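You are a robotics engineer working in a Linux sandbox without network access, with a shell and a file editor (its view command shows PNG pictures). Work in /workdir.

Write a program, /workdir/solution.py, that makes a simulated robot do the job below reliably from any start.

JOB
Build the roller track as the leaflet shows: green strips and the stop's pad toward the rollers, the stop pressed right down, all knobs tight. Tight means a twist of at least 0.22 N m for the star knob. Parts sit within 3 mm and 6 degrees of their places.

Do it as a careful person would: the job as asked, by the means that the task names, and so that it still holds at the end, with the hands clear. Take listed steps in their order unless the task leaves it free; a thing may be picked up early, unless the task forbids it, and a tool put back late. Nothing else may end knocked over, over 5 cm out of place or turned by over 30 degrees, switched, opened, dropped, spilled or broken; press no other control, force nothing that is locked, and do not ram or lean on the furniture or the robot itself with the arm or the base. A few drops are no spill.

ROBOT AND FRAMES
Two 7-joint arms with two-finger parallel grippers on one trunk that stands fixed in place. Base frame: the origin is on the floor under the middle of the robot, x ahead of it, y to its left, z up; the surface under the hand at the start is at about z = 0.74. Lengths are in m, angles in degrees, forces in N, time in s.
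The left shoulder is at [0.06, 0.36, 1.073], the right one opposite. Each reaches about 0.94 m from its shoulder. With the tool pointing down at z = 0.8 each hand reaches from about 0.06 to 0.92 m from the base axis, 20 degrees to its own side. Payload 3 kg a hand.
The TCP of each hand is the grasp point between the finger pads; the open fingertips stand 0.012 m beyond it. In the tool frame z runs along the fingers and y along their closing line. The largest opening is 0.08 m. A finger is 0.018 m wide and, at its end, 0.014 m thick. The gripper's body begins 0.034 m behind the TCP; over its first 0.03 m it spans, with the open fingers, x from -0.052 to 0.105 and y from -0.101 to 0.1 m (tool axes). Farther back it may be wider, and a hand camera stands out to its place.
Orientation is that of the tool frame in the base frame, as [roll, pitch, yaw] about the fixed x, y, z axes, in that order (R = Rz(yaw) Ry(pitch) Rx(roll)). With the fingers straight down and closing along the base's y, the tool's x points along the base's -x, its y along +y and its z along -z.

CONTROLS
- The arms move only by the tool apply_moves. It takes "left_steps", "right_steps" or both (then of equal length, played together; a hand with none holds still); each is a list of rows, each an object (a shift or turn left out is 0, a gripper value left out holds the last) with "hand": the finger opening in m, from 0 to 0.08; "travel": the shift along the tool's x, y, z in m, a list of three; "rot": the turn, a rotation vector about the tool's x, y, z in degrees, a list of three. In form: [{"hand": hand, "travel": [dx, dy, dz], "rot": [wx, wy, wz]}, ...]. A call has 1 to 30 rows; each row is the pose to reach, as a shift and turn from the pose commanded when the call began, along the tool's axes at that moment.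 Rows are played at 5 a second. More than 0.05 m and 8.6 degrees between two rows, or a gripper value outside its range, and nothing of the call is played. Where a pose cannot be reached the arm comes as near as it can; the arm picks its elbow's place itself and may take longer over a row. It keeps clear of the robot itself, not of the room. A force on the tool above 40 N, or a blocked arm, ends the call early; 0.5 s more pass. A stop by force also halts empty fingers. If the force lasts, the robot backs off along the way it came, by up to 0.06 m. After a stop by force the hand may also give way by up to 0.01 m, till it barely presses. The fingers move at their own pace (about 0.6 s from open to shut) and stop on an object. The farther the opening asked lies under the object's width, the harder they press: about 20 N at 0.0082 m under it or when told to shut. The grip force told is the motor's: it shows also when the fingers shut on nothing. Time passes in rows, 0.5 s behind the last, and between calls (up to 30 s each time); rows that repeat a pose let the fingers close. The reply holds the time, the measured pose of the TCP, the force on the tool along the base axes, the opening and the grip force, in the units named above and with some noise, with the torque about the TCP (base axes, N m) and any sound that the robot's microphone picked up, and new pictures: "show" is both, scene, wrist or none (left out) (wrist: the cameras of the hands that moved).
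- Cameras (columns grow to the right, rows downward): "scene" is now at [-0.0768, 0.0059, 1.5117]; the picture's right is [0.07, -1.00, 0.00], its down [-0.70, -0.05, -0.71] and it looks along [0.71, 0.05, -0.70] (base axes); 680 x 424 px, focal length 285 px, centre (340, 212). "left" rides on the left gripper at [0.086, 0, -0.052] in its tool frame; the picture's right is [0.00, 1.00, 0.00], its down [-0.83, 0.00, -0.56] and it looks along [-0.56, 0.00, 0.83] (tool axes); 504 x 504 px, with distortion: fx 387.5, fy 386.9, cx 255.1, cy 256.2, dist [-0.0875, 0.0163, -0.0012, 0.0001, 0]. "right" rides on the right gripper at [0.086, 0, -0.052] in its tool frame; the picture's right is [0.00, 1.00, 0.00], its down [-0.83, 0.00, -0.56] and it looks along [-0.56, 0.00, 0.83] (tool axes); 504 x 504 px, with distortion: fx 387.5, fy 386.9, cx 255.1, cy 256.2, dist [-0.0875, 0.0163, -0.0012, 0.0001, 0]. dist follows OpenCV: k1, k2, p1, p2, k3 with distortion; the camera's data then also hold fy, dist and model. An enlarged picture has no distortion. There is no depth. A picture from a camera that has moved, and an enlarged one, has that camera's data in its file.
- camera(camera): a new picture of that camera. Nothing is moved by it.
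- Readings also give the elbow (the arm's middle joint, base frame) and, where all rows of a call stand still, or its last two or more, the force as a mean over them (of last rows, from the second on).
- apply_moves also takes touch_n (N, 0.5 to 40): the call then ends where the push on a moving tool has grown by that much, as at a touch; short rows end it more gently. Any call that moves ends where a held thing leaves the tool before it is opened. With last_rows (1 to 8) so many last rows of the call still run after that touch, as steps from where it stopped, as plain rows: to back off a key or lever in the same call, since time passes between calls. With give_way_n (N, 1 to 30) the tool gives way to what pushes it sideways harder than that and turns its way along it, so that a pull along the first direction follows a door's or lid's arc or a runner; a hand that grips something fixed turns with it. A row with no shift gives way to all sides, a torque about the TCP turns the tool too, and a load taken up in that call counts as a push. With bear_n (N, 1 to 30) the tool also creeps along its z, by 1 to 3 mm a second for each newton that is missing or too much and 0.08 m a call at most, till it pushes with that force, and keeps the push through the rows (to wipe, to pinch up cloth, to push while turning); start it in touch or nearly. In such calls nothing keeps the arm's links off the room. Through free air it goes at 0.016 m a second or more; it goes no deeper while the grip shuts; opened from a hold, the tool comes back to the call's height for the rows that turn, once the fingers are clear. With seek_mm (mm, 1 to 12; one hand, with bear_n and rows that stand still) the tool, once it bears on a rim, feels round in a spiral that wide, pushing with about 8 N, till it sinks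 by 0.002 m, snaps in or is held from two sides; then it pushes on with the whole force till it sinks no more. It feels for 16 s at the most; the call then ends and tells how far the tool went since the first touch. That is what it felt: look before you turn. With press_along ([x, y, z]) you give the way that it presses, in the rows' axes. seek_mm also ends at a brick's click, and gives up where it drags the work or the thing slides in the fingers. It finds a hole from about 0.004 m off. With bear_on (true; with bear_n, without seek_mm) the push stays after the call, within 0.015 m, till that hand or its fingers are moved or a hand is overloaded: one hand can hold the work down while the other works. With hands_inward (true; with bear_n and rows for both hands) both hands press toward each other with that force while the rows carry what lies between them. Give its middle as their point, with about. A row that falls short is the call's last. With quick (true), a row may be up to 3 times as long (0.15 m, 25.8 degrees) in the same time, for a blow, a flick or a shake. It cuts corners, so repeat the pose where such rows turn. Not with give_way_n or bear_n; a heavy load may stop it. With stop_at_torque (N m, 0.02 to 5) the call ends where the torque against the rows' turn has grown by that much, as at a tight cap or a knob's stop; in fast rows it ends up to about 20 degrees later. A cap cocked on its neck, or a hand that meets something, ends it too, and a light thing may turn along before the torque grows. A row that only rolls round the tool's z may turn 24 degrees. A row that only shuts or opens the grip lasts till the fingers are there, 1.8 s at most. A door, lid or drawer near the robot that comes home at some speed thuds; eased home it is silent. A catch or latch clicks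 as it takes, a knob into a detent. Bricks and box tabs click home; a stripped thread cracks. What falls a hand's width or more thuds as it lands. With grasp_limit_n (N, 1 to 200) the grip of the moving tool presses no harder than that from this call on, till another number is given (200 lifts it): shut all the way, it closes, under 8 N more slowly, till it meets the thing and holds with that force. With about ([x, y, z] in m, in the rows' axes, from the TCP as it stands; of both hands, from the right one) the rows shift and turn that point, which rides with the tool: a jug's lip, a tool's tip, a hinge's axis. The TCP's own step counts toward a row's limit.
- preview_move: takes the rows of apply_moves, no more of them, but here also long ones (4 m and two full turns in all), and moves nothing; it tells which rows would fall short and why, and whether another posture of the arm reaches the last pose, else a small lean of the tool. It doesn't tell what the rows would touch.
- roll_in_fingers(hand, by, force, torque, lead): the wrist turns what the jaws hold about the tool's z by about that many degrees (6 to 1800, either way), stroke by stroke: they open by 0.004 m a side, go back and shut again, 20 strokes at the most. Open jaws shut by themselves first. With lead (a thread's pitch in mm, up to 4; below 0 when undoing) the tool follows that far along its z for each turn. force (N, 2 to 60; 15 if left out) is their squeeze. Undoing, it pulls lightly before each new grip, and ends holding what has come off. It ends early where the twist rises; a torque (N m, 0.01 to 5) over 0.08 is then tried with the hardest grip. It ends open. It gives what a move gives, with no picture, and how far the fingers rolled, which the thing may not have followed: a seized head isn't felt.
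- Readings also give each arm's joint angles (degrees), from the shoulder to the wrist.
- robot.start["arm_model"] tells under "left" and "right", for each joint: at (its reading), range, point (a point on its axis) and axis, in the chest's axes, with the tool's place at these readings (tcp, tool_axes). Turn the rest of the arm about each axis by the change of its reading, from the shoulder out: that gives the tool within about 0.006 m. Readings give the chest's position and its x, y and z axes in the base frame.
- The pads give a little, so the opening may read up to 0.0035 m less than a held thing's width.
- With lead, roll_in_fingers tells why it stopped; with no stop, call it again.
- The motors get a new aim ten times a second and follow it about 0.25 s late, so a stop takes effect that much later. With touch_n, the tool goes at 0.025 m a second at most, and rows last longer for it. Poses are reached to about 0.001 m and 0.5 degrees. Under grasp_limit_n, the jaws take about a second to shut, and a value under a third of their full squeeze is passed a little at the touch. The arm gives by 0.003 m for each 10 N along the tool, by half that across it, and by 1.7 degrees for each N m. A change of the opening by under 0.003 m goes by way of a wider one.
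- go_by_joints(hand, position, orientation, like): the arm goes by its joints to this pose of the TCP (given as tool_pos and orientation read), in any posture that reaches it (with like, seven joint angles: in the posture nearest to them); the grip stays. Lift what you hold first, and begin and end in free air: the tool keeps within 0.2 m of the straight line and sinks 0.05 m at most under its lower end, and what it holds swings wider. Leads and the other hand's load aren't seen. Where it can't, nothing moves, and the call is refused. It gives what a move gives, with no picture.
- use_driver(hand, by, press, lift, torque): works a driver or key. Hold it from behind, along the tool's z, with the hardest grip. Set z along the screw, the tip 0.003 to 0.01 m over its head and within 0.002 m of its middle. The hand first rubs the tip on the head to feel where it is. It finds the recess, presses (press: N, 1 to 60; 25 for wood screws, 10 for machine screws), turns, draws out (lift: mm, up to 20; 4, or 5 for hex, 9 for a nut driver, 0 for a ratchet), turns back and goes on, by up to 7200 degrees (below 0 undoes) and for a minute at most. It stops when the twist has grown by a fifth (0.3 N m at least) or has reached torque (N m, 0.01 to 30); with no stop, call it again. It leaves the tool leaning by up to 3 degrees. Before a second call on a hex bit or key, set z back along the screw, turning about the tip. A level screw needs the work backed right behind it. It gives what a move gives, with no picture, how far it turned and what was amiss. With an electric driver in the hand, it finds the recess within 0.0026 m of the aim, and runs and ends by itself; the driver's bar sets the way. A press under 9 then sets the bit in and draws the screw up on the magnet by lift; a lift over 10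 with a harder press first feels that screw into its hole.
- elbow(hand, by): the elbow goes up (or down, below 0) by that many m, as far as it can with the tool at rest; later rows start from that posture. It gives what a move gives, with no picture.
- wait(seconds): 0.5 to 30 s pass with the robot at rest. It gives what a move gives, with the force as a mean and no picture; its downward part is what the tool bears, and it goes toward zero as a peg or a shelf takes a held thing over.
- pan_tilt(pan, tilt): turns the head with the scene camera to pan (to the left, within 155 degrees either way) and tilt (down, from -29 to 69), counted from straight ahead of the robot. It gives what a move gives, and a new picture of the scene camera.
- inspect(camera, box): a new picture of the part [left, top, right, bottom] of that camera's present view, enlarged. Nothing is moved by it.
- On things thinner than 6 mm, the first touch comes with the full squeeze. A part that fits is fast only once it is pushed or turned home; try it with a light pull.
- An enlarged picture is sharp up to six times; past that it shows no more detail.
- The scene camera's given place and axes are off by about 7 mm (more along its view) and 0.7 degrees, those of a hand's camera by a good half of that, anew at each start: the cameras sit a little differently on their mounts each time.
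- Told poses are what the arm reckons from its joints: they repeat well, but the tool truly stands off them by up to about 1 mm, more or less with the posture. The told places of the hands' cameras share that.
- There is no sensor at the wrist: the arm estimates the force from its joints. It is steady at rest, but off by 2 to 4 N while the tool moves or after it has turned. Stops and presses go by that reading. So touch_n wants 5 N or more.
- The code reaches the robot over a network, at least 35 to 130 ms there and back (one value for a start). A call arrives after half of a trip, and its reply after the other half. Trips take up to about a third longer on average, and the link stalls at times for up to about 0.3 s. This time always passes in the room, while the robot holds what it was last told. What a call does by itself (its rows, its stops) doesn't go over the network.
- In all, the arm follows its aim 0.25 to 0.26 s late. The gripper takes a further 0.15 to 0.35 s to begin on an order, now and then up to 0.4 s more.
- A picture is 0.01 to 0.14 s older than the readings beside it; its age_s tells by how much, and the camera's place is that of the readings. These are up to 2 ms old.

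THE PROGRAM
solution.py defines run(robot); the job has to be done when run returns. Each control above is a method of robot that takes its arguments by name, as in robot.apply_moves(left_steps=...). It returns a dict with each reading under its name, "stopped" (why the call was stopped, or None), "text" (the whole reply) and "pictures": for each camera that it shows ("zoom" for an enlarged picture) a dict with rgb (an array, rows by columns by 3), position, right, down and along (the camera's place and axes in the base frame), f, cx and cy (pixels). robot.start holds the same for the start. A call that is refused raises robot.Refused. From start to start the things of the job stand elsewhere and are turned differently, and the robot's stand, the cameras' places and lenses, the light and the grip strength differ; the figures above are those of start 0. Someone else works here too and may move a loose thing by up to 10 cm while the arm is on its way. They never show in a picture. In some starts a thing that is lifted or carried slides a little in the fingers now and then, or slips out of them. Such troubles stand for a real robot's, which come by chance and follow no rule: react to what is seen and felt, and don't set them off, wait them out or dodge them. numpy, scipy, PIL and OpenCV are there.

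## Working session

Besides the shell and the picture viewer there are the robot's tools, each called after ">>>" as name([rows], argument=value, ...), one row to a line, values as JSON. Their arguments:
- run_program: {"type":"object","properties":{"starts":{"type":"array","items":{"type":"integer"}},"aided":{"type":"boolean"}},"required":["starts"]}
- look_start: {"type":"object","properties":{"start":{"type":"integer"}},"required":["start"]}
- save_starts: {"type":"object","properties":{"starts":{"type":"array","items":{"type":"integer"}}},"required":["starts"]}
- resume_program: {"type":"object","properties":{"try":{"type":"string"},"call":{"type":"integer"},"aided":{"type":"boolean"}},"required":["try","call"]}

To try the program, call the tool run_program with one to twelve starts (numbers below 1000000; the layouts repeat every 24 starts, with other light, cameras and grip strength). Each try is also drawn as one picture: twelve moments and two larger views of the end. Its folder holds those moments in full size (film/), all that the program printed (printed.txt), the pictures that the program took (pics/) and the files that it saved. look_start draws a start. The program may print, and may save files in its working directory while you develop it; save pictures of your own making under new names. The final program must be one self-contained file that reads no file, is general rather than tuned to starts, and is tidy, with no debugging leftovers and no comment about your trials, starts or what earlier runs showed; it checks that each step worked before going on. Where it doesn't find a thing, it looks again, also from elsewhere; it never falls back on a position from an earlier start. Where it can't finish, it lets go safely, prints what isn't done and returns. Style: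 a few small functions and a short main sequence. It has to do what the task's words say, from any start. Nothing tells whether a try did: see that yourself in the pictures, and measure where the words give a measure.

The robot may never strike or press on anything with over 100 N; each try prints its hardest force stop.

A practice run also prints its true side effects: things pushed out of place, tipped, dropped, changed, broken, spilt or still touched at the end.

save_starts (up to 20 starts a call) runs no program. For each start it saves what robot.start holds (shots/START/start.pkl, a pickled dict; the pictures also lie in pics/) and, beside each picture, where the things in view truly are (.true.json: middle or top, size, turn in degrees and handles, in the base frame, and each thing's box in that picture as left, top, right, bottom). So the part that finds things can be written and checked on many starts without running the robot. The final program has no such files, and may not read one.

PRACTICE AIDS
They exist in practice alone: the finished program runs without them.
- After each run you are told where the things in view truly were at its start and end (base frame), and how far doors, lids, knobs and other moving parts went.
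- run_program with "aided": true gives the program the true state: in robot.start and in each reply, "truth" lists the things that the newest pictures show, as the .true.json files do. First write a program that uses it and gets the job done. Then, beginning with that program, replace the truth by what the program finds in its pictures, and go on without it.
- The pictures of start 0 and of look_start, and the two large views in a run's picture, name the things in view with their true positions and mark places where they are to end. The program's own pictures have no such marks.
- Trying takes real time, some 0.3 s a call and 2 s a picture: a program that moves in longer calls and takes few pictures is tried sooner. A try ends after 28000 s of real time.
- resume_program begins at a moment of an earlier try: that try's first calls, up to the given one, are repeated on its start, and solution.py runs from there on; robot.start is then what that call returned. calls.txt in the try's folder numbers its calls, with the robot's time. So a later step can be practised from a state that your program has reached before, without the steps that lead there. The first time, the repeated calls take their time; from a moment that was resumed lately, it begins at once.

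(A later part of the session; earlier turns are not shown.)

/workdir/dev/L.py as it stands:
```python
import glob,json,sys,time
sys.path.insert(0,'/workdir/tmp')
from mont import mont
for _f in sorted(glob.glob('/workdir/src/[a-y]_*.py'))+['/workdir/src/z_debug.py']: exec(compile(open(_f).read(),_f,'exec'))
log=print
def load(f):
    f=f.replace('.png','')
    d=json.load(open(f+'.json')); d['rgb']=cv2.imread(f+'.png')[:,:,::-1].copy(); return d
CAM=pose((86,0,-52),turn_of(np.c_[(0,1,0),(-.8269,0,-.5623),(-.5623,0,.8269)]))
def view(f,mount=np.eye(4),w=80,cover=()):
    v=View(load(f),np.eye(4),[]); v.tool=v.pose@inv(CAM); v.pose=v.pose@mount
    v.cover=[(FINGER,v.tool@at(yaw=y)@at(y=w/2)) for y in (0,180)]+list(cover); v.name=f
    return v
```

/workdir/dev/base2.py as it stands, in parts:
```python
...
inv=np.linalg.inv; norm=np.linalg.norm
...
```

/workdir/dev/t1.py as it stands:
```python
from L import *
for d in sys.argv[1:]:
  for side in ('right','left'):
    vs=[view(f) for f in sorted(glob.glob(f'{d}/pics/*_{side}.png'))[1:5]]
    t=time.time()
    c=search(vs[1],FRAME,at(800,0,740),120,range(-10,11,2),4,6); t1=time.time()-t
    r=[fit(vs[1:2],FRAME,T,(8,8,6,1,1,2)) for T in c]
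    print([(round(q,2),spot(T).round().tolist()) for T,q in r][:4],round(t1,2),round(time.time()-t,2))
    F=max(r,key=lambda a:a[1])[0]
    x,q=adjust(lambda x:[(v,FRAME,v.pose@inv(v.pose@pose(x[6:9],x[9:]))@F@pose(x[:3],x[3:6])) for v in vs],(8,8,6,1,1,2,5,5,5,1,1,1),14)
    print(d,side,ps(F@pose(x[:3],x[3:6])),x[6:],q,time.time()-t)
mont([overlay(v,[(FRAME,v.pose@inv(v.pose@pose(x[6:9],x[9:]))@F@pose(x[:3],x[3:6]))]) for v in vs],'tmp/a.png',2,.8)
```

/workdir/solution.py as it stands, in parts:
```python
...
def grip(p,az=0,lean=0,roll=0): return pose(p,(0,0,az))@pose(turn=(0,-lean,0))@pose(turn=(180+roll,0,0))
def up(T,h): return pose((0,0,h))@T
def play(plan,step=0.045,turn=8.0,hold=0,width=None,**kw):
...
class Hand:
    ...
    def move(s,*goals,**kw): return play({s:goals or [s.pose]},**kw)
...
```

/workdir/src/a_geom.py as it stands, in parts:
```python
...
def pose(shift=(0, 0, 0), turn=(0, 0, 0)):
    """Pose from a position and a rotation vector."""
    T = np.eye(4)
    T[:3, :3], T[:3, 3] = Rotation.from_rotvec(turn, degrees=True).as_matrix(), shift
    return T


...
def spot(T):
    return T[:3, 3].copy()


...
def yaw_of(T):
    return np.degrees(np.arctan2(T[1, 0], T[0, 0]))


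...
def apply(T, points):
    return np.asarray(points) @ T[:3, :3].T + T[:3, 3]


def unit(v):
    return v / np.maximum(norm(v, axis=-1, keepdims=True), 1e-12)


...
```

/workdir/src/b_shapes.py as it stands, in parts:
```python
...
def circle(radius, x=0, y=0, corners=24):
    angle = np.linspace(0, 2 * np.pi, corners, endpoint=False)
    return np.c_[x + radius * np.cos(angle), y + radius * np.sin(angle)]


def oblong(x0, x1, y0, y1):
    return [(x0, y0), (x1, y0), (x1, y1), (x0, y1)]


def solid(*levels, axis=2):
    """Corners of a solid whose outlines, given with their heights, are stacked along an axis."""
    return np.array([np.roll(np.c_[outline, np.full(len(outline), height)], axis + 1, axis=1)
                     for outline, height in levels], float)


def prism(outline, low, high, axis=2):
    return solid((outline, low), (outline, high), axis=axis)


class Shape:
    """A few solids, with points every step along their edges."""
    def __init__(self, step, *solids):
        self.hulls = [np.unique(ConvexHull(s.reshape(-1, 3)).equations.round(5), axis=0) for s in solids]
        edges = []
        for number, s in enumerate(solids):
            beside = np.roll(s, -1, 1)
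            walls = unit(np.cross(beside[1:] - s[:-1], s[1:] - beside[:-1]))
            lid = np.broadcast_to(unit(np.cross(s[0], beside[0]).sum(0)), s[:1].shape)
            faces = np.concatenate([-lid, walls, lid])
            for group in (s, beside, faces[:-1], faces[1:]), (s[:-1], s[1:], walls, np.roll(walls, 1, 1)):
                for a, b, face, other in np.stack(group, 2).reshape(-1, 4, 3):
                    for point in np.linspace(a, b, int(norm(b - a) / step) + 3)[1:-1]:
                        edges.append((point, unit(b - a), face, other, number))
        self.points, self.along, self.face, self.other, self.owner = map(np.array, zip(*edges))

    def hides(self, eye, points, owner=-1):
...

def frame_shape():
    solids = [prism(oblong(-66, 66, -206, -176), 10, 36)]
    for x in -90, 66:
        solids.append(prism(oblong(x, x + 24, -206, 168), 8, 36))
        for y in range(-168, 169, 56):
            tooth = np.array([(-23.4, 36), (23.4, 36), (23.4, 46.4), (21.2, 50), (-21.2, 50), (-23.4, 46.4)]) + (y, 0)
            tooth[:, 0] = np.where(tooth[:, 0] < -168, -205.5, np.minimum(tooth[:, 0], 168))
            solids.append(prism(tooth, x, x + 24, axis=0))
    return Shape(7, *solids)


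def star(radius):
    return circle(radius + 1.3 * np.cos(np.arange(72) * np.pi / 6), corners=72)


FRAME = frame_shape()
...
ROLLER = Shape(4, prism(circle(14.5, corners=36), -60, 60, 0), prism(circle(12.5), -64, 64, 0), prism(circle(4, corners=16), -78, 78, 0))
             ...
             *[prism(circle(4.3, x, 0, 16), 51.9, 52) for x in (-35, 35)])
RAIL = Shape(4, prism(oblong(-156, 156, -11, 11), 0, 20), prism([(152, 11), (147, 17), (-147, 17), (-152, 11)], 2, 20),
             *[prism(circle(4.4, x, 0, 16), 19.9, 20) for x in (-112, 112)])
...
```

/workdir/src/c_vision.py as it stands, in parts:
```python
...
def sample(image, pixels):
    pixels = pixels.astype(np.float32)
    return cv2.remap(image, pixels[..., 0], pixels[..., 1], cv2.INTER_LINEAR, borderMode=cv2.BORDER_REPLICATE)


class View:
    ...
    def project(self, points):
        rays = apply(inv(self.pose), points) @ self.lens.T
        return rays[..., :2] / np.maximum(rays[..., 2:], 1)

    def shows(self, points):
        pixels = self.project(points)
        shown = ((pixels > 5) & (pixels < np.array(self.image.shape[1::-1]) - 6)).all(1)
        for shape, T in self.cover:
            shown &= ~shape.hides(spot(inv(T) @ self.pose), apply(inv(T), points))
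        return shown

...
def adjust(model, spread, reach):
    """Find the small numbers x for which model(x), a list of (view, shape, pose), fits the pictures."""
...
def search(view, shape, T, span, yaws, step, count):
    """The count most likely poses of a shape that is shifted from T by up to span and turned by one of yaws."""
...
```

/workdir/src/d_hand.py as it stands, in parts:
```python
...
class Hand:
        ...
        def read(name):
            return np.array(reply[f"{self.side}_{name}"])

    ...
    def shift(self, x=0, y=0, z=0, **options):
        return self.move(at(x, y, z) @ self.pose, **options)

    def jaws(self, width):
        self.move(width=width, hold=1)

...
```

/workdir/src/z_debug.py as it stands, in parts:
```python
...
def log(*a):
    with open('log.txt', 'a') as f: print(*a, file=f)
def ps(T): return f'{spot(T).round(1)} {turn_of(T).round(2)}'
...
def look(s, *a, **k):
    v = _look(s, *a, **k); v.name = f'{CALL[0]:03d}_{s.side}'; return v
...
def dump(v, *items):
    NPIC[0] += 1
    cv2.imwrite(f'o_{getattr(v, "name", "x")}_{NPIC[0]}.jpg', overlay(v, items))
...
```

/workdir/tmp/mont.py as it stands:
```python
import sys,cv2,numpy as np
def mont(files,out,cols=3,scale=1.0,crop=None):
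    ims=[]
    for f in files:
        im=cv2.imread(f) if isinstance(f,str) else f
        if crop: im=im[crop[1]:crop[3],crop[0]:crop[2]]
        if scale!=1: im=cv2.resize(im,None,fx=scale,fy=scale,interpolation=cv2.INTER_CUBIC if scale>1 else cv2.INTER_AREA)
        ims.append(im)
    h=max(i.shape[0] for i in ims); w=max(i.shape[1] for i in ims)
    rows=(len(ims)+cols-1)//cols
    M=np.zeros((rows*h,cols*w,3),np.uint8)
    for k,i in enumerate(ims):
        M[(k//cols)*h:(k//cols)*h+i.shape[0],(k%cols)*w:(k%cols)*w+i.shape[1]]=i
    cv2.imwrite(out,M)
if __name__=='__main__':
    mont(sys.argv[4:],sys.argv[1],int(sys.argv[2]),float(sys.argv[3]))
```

View /workdir/tmp/a.png

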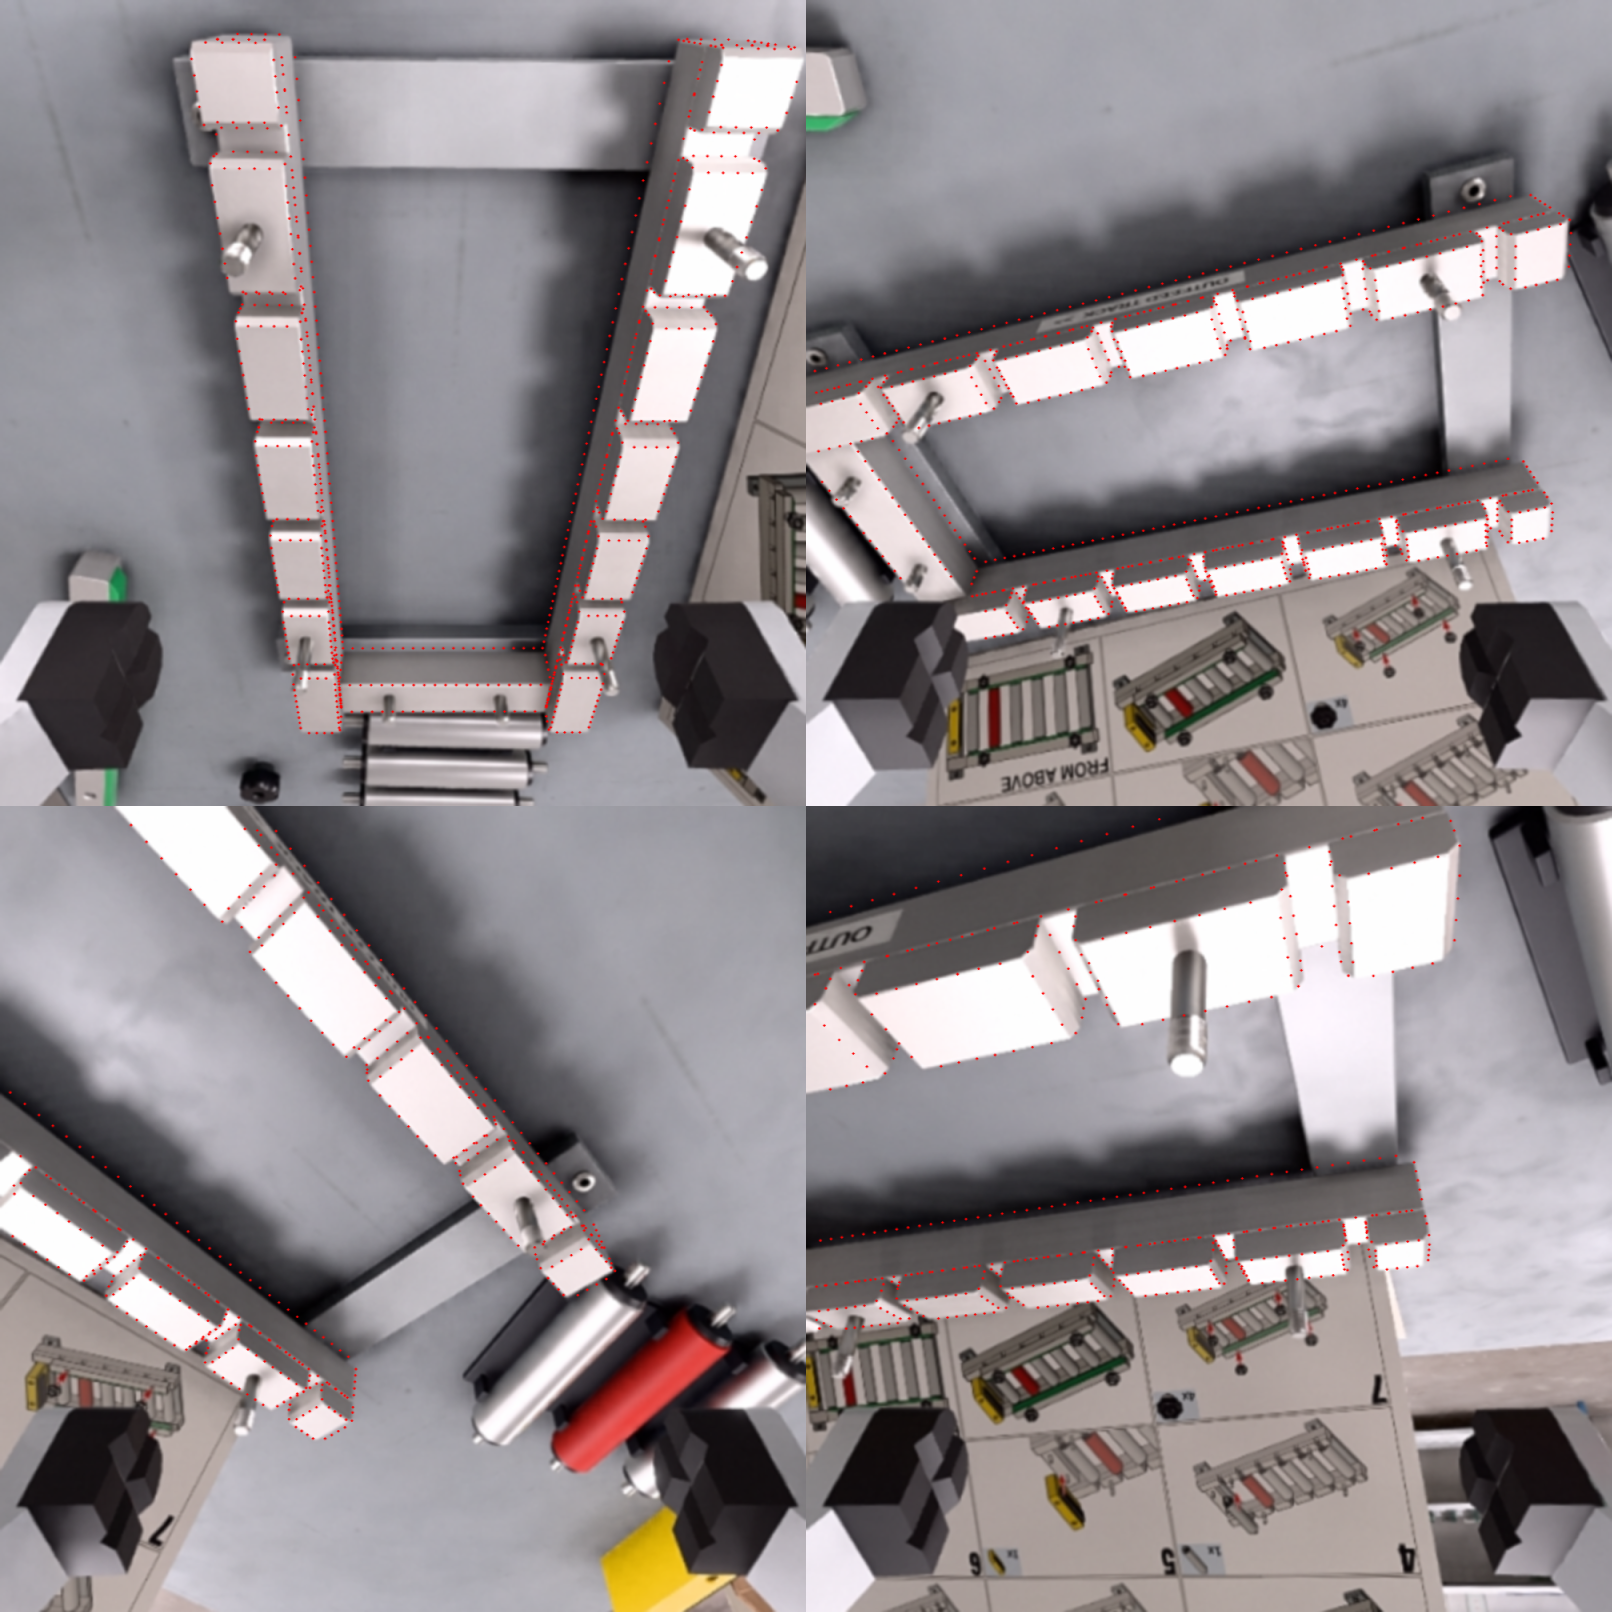

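```bash
cd /workdir && cat > dev/t2.py <<'E'
from L import *
# orthographic side/top rectifications from registered views
def calib(d,side):
    vs=[view(f) for f in sorted(glob.glob(f'{d}/pics/*_{side}.png'))[1:5]]
    F=fit(vs[1:2],FRAME,search(vs[1],FRAME,at(827,12,740),20,[0],4,1)[0],(8,8,6,1,1,2))[0]
    x,q=adjust(lambda x:[(v,FRAME,v.pose@inv(v.pose@pose(x[6:9],x[9:]))@F@pose(x[:3],x[3:6])) for v in vs],(8,8,6,1,1,2,5,5,5,1,1,1),14)
    return [(v,fit([v],FRAME,v.pose@inv(v.pose@pose(x[6:9],x[9:]))@F@pose(x[:3],x[3:6]),(1,1,1,.2,.2,.2),3)[0]) for v in vs]
def rect(v,F,o,a,b,na,nb,s=8):
    G=np.array(o,float)+np.arange(na*s)[None,:,None]/s*np.array(a)+np.arange(nb*s)[:,None,None]/s*np.array(b)
    im=sample(v.image,v.project(apply(F,G)))[:,:,::-1].clip(0,255).astype(np.uint8).copy()
    for k in range(0,na,5): cv2.line(im,(k*s,0),(k*s,nb*s if k%10==0 else 10),(0,0,255),1)
    for k in range(0,nb,5): cv2.line(im,(0,k*s),(na*s if k%10==0 else 10,k*s),(0,0,255),1)
    return im
L=calib('runs/006_start11','left');R=calib('runs/006_start4','right')
ims=[rect(*L[1],(-50,180,8),(0,-1,0),(-1,0,0),70,70,6),rect(*R[1],(-50,-150,8),(0,-1,0),(-1,0,0),70,70,6),rect(*L[0],(130,180,8),(0,-1,0),(-1,0,0),70,70,6)]
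x5=np.load('tmp/x5b.npy'); XR=pose(1000*x5[12:15],np.degrees(x5[15:18]))
out=[]
for f in sorted(glob.glob('runs/00[45]_start0/pics/*_zoom.png')):
    v=view(f,XR); v.cover=[]
    for p in [(-79,-112,65),(79,-112,65),(-35,-190,51),(35,-190,51)]:
        P=apply(at(827,12,739.3),[p])
        if v.shows(P)[0]: out.append((round(v.lens[0,0]/norm(P[0]-spot(v.pose))*np.hypot(*unit(P[0]-spot(v.pose))[:2]),1),f,p))
out.sort(reverse=True)
for s,f,p in out[:6]:
    v=view(f,XR); v.cover=[]; F,q=fit([v],FRAME,at(827,12,739.3),(1,1,1,.1,.1,.1),14); d=unit((apply(F,p)-spot(v.pose))*(1,1,0)); a=np.cross(d,(0,0,1))
    print(s,f,p,ps(F),q); ims.append(rect(v,F,np.array(p)+(0,0,25)-20*a,a,(0,0,-1),42,42,10))
mont(ims,'tmp/a.png',3,1)
E
python3 dev/t2.py
```

```text
2.9 runs/005_start0/pics/033_zoom.png (79, -112, 65) [827.1  12.3 739.7] [-0.02 -0.    0.02] 0.7675675675675676
2.8 runs/004_start0/pics/013_zoom.png (-79, -112, 65) [827.2  12.3 739.6] [-0.02  0.   -0.01] 0.6878612716763006
2.7 runs/004_start0/pics/012_zoom.png (-79, -112, 65) [827.6  12.3 739.7] [ 0.01  0.01 -0.01] 0.6918238993710691
2.5 runs/005_start0/pics/028_zoom.png (-79, -112, 65) [827.5  12.4 740. ] [-0.04 -0.   -0.05] 0.6494845360824743
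1.9 runs/005_start0/pics/024_zoom.png (79, -112, 65) [827.8  12.3 739.1] [-0.    0.03 -0.03] 0.698005698005698
1.8 runs/005_start0/pics/024_zoom.png (35, -190, 51) [827.8  12.3 739.1] [-0.    0.03 -0.03] 0.698005698005698
```

View /workdir/tmp/a.png

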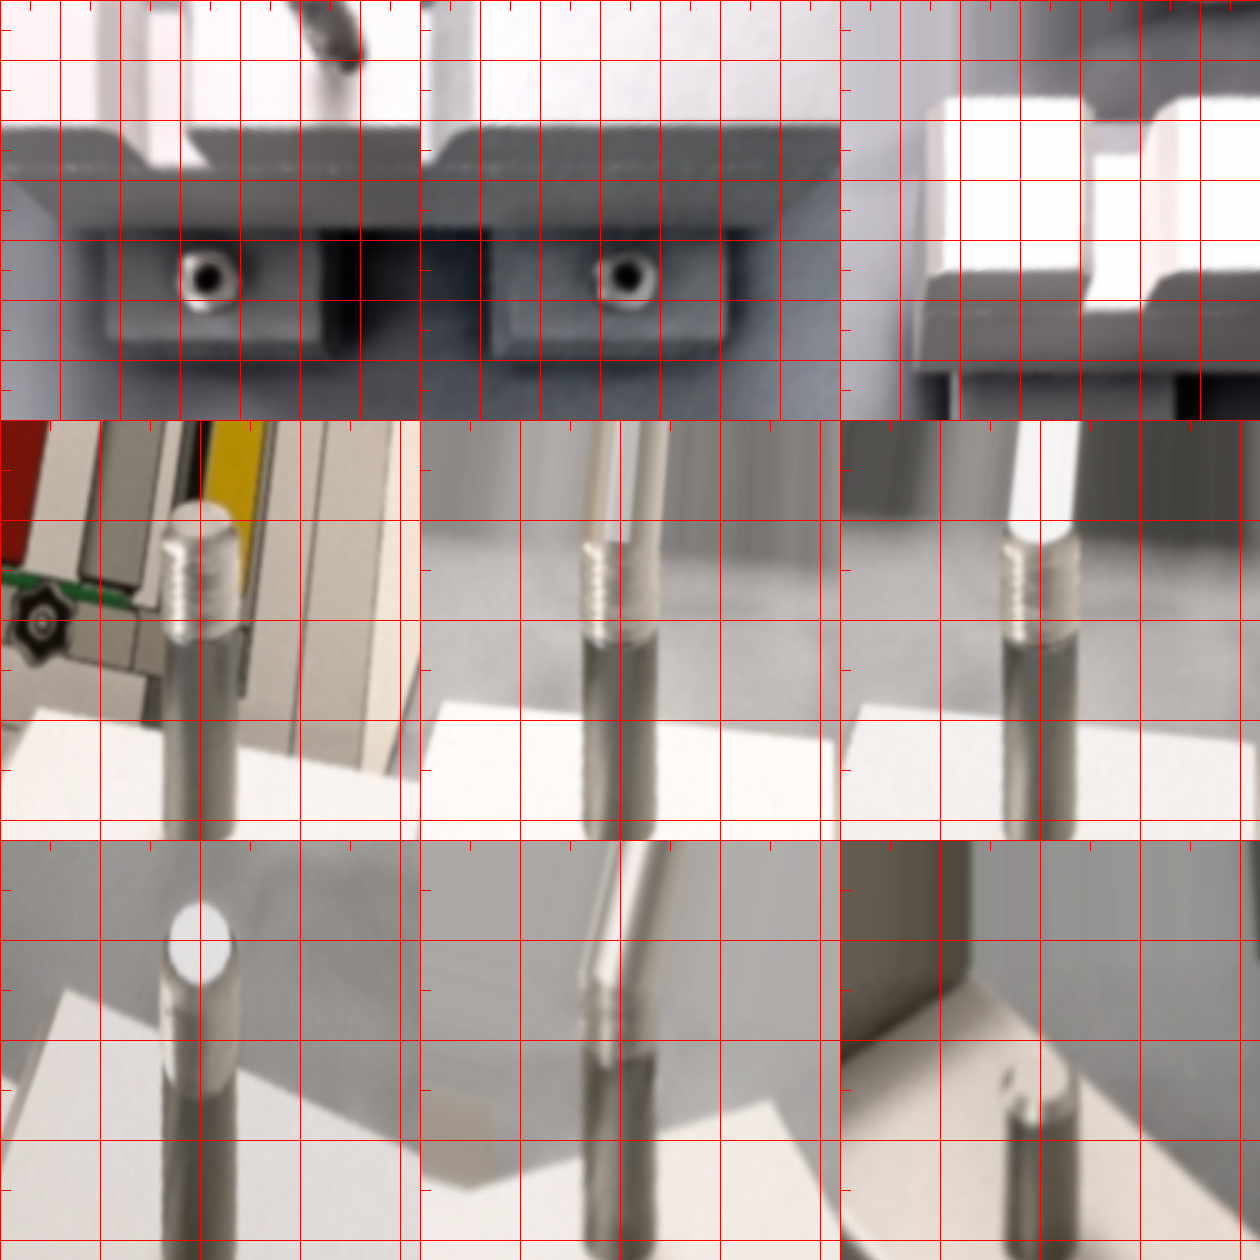

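```bash
cd /workdir && python3 - <<'E'
s=open('src/b_shapes.py').read()
s=s.replace('''        self.points, self.along, self.face, self.other, self.owner = map(np.array, zip(*edges))
''','''        points, _, face, other, _ = edges = [np.array(column) for column in zip(*edges)]
        seam = sum(self.holds(points + a * face + b * other) for a in (-0.2, 0.2) for b in (-0.2, 0.2)) == 2
        self.points, self.along, self.face, self.other, self.owner = [column[~seam] for column in edges]

    def holds(self, points):
        return np.any([(points @ hull[:, :3].T + hull[:, 3] < 0).all(1) for hull in self.hulls], 0)
''')
a=s.index('def frame_shape'); b=s.index('def star')
s=s[:a]+'''def frame_shape():
    solids = [prism(oblong(-66, 66, -205.5, -176), 10, 36)] + [prism(oblong(-107, 107, y, y + 36), 0, 8) for y in (-201, 126)]
    for x in -90, 66:
        solids.append(prism(oblong(x, x + 24, -205.5, 168), 8, 36))
        for y in range(-168, 169, 56):
            tooth = np.array([(-23.4, 36), (23.4, 36), (23.4, 46.4), (21.2, 50), (-21.2, 50), (-23.4, 46.4)]) + (y, 0)
            tooth[:, 0] = np.where(tooth[:, 0] < -168, -205.5, np.minimum(tooth[:, 0], 168))
            solids.append(prism(tooth, x, x + 24, axis=0))
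    for x, y, top in [(x, y, 80) for x in (-79, 79) for y in (-112, 112)] + [(-35, -190, 52), (35, -190, 52)]:
        solids.append(solid(*[(circle(radius, x, y, 12), z) for radius, z in ((3.8, 36), (3.8, top - 2), (3, top))]))
    return Shape(6, *solids)


'''+s[b:]
s=s.replace('(-152, 11)], 2, 20)','(-152, 11)], 6, 19.7)')
open('src/b_shapes.py','w').write(s)
E
python3 dev/t1.py runs/006_start{4,6} | cut -c1-200
cat > dev/build.sh <<'E'
#!/bin/bash
# usage: build.sh [extra files...]  -> solution.py with debug hooks
cd /workdir; cat src/[a-y]_*.py "$@" src/z_debug.py > solution.py; python3 -c "import ast;ast.parse(open('solution.py').read())"; wc -l solution.py
E
chmod +x dev/build.sh
cat > dev/m1.py <<'E'
ON_TABLE=(6,6,1,.3,.3,4)
def calibrate(h):
    s=h.sign; vs=[]
    for p,d,yaw,lean in (((800,s*20,785),300,165*s,0),((800,s*50,785),260,90*s,0),((810,s*60,785),260,20*s,20),((850,s*80,785),220,-20*s,45)):
        h.move(aim(p,d,yaw,lean),hold=1); vs.append(h.look())
    F=max((fit(vs[:1],FRAME,T,(8,8,6,1,1,2)) for T in search(vs[0],FRAME,at(800,0,740),120,range(-10,11,2),4,4)),key=lambda a:a[1])[0]
    x,q=adjust(lambda x:[(v,FRAME,v.pose@inv(v.pose@pose(x[6:9],x[9:]))@F@pose(x[:3],x[3:6])) for v in vs],(8,8,6,1,1,2,5,5,5,1,1,1),16)
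    h.frame,h.mount=F@pose(x[:3],x[3:6]),pose(x[6:9],x[9:])
    log('CAL',h.side,ps(h.frame),ps(h.mount),q)
    home(h)
def home(h): h.move(grip((720,h.sign*330,960),0,30))
def truths(robot,name):
    t=robot.start['truth']; t=t['things'] if isinstance(t,dict) else t
    return [at(1000*o['centre'][0],1000*o['centre'][1],TABLE,o['yaw']+90) for o in t if o['name']==name]
def roller(h,T,Y,off,placed):
    h.move(aim(spot(T),230,yaw_of(T),30),width=80,hold=1)
    v=h.look(); T,q=fit([v],ROLLER,T,ON_TABLE); dump(v,(ROLLER,T)); log('roller',ps(T),q)
    G=grip(apply(T,(off,0,2)),yaw_of(T),30)
    h.move(at(z=45)@G,width=44); h.move(G,step=10,touch_n=10); h.jaws(0)
    held=inv(h.pose)@T
    v=h.look(); T1,q=fit([v],ROLLER,T,(3,2,2,.01,1,1),12); dump(v,(ROLLER,T1)); log('gripped',ps(inv(T)@T1),q)
    h.shift(z=100,step=25)
    S=h.frame@at(0,Y,40)
    h.move(at(z=80)@S@inv(held),step=30); h.move(at(z=30)@S@inv(held),step=15,hold=1)
    v=h.look(); T1,q=fit([v],ROLLER,h.pose@held,(3,2,2,.01,3,1),12); log('in hand',ps(inv(h.pose@held)@T1),q)
    v.cover+=placed+[(ROLLER,T1)]; F,q=fit([v],FRAME,h.frame,(1.5,1.5,1.5,.1,.1,.1),8); log('frame',ps(inv(h.frame)@F),q); v.cover.pop(); dump(v,(ROLLER,T1),(FRAME,F))
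    d=apply(F,(0,Y,40))-spot(T1); log('d',d,ps(inv(F)@T1))
    h.shift(d[0],d[1],-4,step=5); h.shift(z=d[2]+4-3,step=4,touch_n=7)
    log('down',ps(inv(F)@h.pose@held))
    h.jaws(38); h.shift(z=90,step=25); placed.append((ROLLER,S))
def run(robot):
    L,R=Hand(robot,'left'),Hand(robot,'right')
    st=sorted(truths(robot,'steel roller'),key=lambda T:-T[1,3]); red=truths(robot,'brake roller')
    play({L:[grip((560,400,1100),180)],R:[grip((560,-400,1100),180)]})
    calibrate(R); calibrate(L)
    pickle.dump([(h.frame,h.mount) for h in (L,R)],open('cal.pkl','wb'))
    placed=[]; up=at(z=19.5)
    roller(L,up@st[0],140,0,placed); roller(L,up@st[1],84,0,placed); home(L)
    roller(R,up@st[2],28,0,placed); roller(R,up@st[3],-28,0,placed); home(R)
    roller(L,up@red[0],-84,-22,placed); home(L)
    roller(R,up@st[4],-140,0,placed); home(R)
E
dev/build.sh dev/m1.py
```

```text
[(np.float64(0.76), [820.0, 12.0, 739.0]), (np.float64(0.42), [825.0, 15.0, 741.0]), (np.float64(0.54), [821.0, -44.0, 739.0]), (np.float64(0.53), [821.0, 68.0, 739.0])] 0.7 1.47
runs/006_start4 right [826.9  12.2 738.5] [-0.03  0.08  0.06] [-1.63 -0.19  4.25 -0.77 -0.01 -0.15] 0.767048268111693 2.01711106300354
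[(np.float64(0.81), [823.0, 9.0, 737.0]), (np.float64(0.6), [822.0, -48.0, 737.0]), (np.float64(0.53), [823.0, 65.0, 737.0]), (np.float64(0.57), [823.0, 10.0, 736.0])] 0.54 1.19
runs/006_start4 left [827.   10.1 739.4] [-0.02  0.15 -0.  ] [-0.26  1.97 -0.13 -0.43  0.46  0.05] 0.7670844960965677 1.6702139377593994
[(np.float64(0.75), [824.0, 11.0, 746.0]), (np.float64(0.38), [830.0, 14.0, 746.0]), (np.float64(0.54), [824.0, -45.0, 746.0]), (np.float64(0.52), [824.0, 67.0, 746.0])] 0.47 1.14
runs/006_start6 right [826.6  12.3 738.4] [-0.02  0.12  0.09] [ 1.44 -0.12  8.02  0.23 -0.12 -0.16] 0.7608395890159293 1.597182273864746
[(np.float64(0.75), [830.0, 9.0, 734.0]), (np.float64(0.56), [830.0, -47.0, 734.0]), (np.float64(0.47), [830.0, 65.0, 734.0]), (np.float64(0.55), [830.0, -103.0, 734.0])] 0.67 1.43
runs/006_start6 left [826.5  10.  739. ] [ 0.02  0.13 -0.16] [-0.52 -1.84 -6.38 -0.22  0.06  0.27] 0.7115978074564829 1.9717659950256348
413 solution.py
```

>>> run_program(starts=[0], aided=true)

```text
start 0: the program ran to its end; ended at 162 s after 109 calls; force stops 0; side effects: none; picture: runs/008_start0/film.png
truly, at the start (base frame, m): steel roller middle [0.714, 0.352, 0.76], turned -75.0 degrees; steel roller middle [0.743, 0.24, 0.76], turned -75.0 degrees; steel roller middle [0.813, -0.245, 0.76], turned -86.0 degrees; steel roller middle [0.817, -0.303, 0.76], turned -86.0 degrees; brake roller middle [0.729, 0.296, 0.76], turned -75.0 degrees; steel roller middle [0.82, -0.361, 0.76], turned -86.0 degrees; guide rail middle [0.554, 0.192, 0.75], turned -85.0 degrees; guide rail middle [0.606, -0.182, 0.75], turned -92.0 degrees; star knob middle [0.702, -0.508, 0.751], turned -118.0 degrees; star knob middle [0.66, -0.434,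 0.751], turned -118.0 degrees; star knob middle [0.783, -0.434, 0.751], turned -103.0 degrees; star knob middle [0.901, -0.448, 0.751], turned -125.0 degrees; end stop middle [0.723, 0.467, 0.766], turned -83.0 degrees; roller cradle middle [0.729, 0.296, 0.749], turned -75.0 degrees; roller cradle middle [0.817, -0.303, 0.749], turned -86.0 degrees
truly, at the end (base frame, m): steel roller middle [0.827, 0.152, 0.78], turned -90.0 degrees; steel roller middle [0.828, 0.096, 0.78], turned -90.0 degrees; steel roller middle [0.826, 0.04, 0.78], turned -90.0 degrees; steel roller middle [0.827, -0.016, 0.78], turned -90.0 degrees; brake roller middle [0.829, -0.072, 0.78], turned -90.0 degrees; steel roller middle [0.827, -0.128, 0.78], turned -90.0 degrees; guide rail middle [0.554, 0.192, 0.75], turned -85.0 degrees; guide rail middle [0.606, -0.182, 0.75], turned -92.0 degrees; star knob middle [0.702, -0.508, 0.751], turned -118.0 degrees; star knob middle [0.66, -0.434, 0.751], turned -118.0 degrees; star knob middle [0.783, -0.434, 0.751], turned -103.0 degrees; star knob middle [0.901, -0.448, 0.751], turned -125.0 degrees; end stop middle [0.723, 0.467, 0.766], turned -83.0 degrees; roller cradle middle [0.729, 0.295, 0.749], turned -75.0 degrees; roller cradle middle [0.817, -0.302, 0.749], turned -86.0 degrees; leaflet middle [1.064, 0.1, 0.873], turned -93.0 degrees
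solution.py:382: RuntimeWarning: invalid value encountered in arccos
  log(f"  #{CALL[0]}", s.side[0], r['time'], spot(s.pose).round(1), f'yaw {yaw_of(s.pose):.1f} lean {np.degrees(np.arccos(-z[2])):.1f}', 'F', s.force, 'M', s.torque, 'w', round(float(s.width), 1), r[s.side + '_grip_force'], 'q', s.joints.round().astype(int), r['stopped'] or '', extra or '')
```

```bash
cd /workdir && sed -i 's/np.arccos(-z\[2\])/np.arccos(min(1, -z[2]))/' src/z_debug.py; grep -v '^  #' runs/008_start0/log.txt; grep -E '^  #(2[3-9]|3[0-6]) ' runs/008_start0/log.txt; tail -3 runs/008_start0/calls.txt; cat runs/008_start0/calls.txt | sed -n '1,3p'; python3 tmp/mont.py tmp/a.png 3 0.55 $(ls runs/008_start0/o_* | sed -n '1,3p;7,9p;13,15p')
```

```text
CAL right [827.8  12.5 739.7] [ 0.14  0.15 -0.3 ] [-2.8  4.1 -1.1] [-0.23 -0.1   0.21] 0.7126005871336193
CAL left [825.7  10.3 740.2] [-0.02  0.05  0.06] [-0.5 -1.6  1.3] [-0.24 -0.45  0.  ] 0.7339271892236175
roller [712.6 351.2 759.3] [ 0.   -0.01 15.04] 0.6785714285714286
gripped [ 0.5  0.6 -0.1] [0.   0.11 0.21] 0.8305084745762712
in hand [ 0.5  0.3 -0.8] [-0.    0.89 -0.47] 0.6333333333333333
frame [ 0.3 -0.3 -0.7] [-0.01  0.    0.01] 0.7317073170731707
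d [ -0.73  -0.42 -29.79] [  0.7 140.4  69.8] [-0.23  1.03 -0.55]
down [ -0.9 140.6  40. ] [-0.23  0.04 -0.18]
roller [742.  238.1 759.3] [ 0.   -0.01 14.75] 0.6642857142857143
gripped [ 0.2 -1.3 -1.3] [ 0.    0.38 -0.58] 0.7878787878787878
in hand [ 0.4 -0.3  0. ] [-0.    1.52  0.14] 0.8225806451612904
frame [ 0.1  0.3 -0.3] [ 0.   -0.01  0.  ] 0.6972972972972973
d [ -0.78   0.44 -29.9 ] [ 0.8 83.6 69.9] [-0.07  1.47  0.17]
down [ 0.2 84.6 39.6] [-0.07 -0.15 -0.07]
roller [ 813.4 -244.3  758.9] [ 0.   -0.01  3.51] 0.7071428571428572
gripped [ 0.2  1.1 -0. ] [-0.    0.2   0.21] 0.7014925373134329
in hand [-0.  -0.5 -1.5] [ 0.    1.48 -0.13] 0.7704918032786885
frame [-0.5  0.1 -0. ] [ 0.   -0.    0.02] 0.532608695652174
d [ -0.95  -0.01 -28.43] [ 0.9 28.1 68.4] [ 0.12  1.62 -0.29]
down [-0.7 27.6 39.4] [ 0.12  0.14 -0.16]
roller [ 816.9 -302.   758.9] [ 0.   -0.02  3.18] 0.6785714285714286
gripped [ 0.4 -0.1 -1.2] [ 0.    0.35 -0.56] 0.6774193548387096
in hand [ 0.4 -0.2 -0.7] [ 0.    1.45 -0.39] 0.6779661016949152
frame [-0.4 -0.  -0.1] [-0.   -0.01  0.02] 0.6377952755905512
d [ -0.57  -0.71 -29.01] [  0.5 -27.2  69. ] [ 0.21  1.39 -0.32]
down [  0.3 -28.4  39.5] [ 0.21 -0.16  0.07]
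roller [728.1 293.1 759.6] [-0.    0.01 14.54] 0.7163120567375887
gripped [-1.5  0.4  3. ] [-0.    0.08  0.17] 0.8939393939393939
in hand [-1.4  0.2  2.5] [-0.   -0.31  0.12] 0.8787878787878788
frame [-0.6  0.3  0.1] [-0.03  0.02  0.04] 0.5238095238095238
d [  1.14   0.4  -33.77] [ -1.2 -84.4  73.8] [-0.39 -0.57  0.11]
down [  1.8 -84.   39.9] [-0.3  -0.26  0.04]
roller [ 820.8 -360.7  758.9] [-0.   -0.01  3.58] 0.6857142857142857
gripped [ 0.5 -0.2 -1.3] [ 0.    0.36 -0.49] 0.7333333333333333
in hand [ 0.1 -0.  -0.8] [ 0.    1.55 -0.57] 0.65
frame [ 0.2 -0.   0.5] [-0.01  0.   -0.01] 0.6495327102803738
d [ -0.15   0.15 -28.18] [   0.1 -140.1   68.2] [-0.13  1.58 -0.58]
down [   0.2 -140.5   39.7] [-0.13 -0.17  0.09]
  #24 l 39.2 [712.1 351.6 805.7] yaw 15.1 lean 29.8 F [-3.1  0.5  1.1] M [-0.3  -0.79  0.33] w 44.0 0.0 q [ -8  38   3 111 -79   7 -94]  
  #25 l 41.7 [712.1 351.3 761.5] yaw 15.1 lean 29.8 F [ 1.4 -1.3 -0.8] M [ 0.26 -0.05  0.12] w 44.0 0.0 q [ -6  45   1 106 -89   5 -83]  
  #26 l 43.1 [712.1 351.4 761.5] yaw 15.4 lean 29.7 F [ 2.2 -2.1 -0.5] M [0.02 0.31 0.01] w 29.2 20.2 q [ -6  45   1 106 -89   5 -83]  
  #28 l 44.9 [711.6 350.9 861.2] yaw 15.4 lean 29.6 F [ 0.6 -1.  -4.8] M [ 0.13 -0.26 -0.15] w 29.2 20.2 q [ -14   31   11  116  -68   10 -106]  
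  #29 l 47.1 [824.5 150.2 862.6] yaw 0.2 lean 30.2 F [ 1.3  0.8 -4.2] M [ 0.02  0.11 -0.29] w 29.2 19.8 q [  -4   52   23   84  -56   26 -126]  
  #30 l 48.7 [825.6 150.5 812.3] yaw 0.5 lean 29.5 F [ 3.2 -0.2 -3.6] M [ 0.04  0.09 -0.21] w 29.2 19.4 q [  -2   58   21   80  -58   23 -125]  
  #32 l 49.8 [824.6 150.4 808.3] yaw 0.5 lean 29.5 F [ 2.2 -1.2 -2.4] M [ 0.05  0.23 -0.17] w 29.2 20.1 q [  -2   58   21   80  -58   23 -124]  
  #33 l 52.3 [824.5 151.  781.7] yaw 0.4 lean 29.6 F [-1.3  2.2 -0.2] M [-0.04 -0.1  -0.12] w 29.2 20.2 q [  -1   61   19   78  -59   21 -123] stopped in row 8 (left hand): the force on the tool changed by as much as was asked; the commanded pose now lies on the row's line, as far along as the tool got 
  #34 l 53.7 [824.9 149.8 781.7] yaw 0.4 lean 29.6 F [-1.4  1.5 -0.8] M [-0.1  -0.17 -0.16] w 38.2 0.0 q [  -1   61   19   78  -59   21 -123]  
  #35 l 55.1 [825.2 149.9 870.9] yaw 0.4 lean 29.5 F [-2.6  1.8 -1.1] M [-0.02 -0.4  -0.22] w 38.2 0.0 q [  -4   51   24   84  -54   27 -128]  
  #36 l 56.7 [711.5 231.5 902.3] yaw 15.1 lean 29.8 F [ 0.7 -0.3 -1.5] M [ 0.06 -0.02  0.01] w 79.7 0.0 q [  -6   27   16  115  -62   21 -103]  
107 157.7 s apply_moves
108 159.1 s apply_moves
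109 161.7 s apply_moves
1 1.1 s wait
2 2.2 s wait
3 4.4 s apply_moves
```

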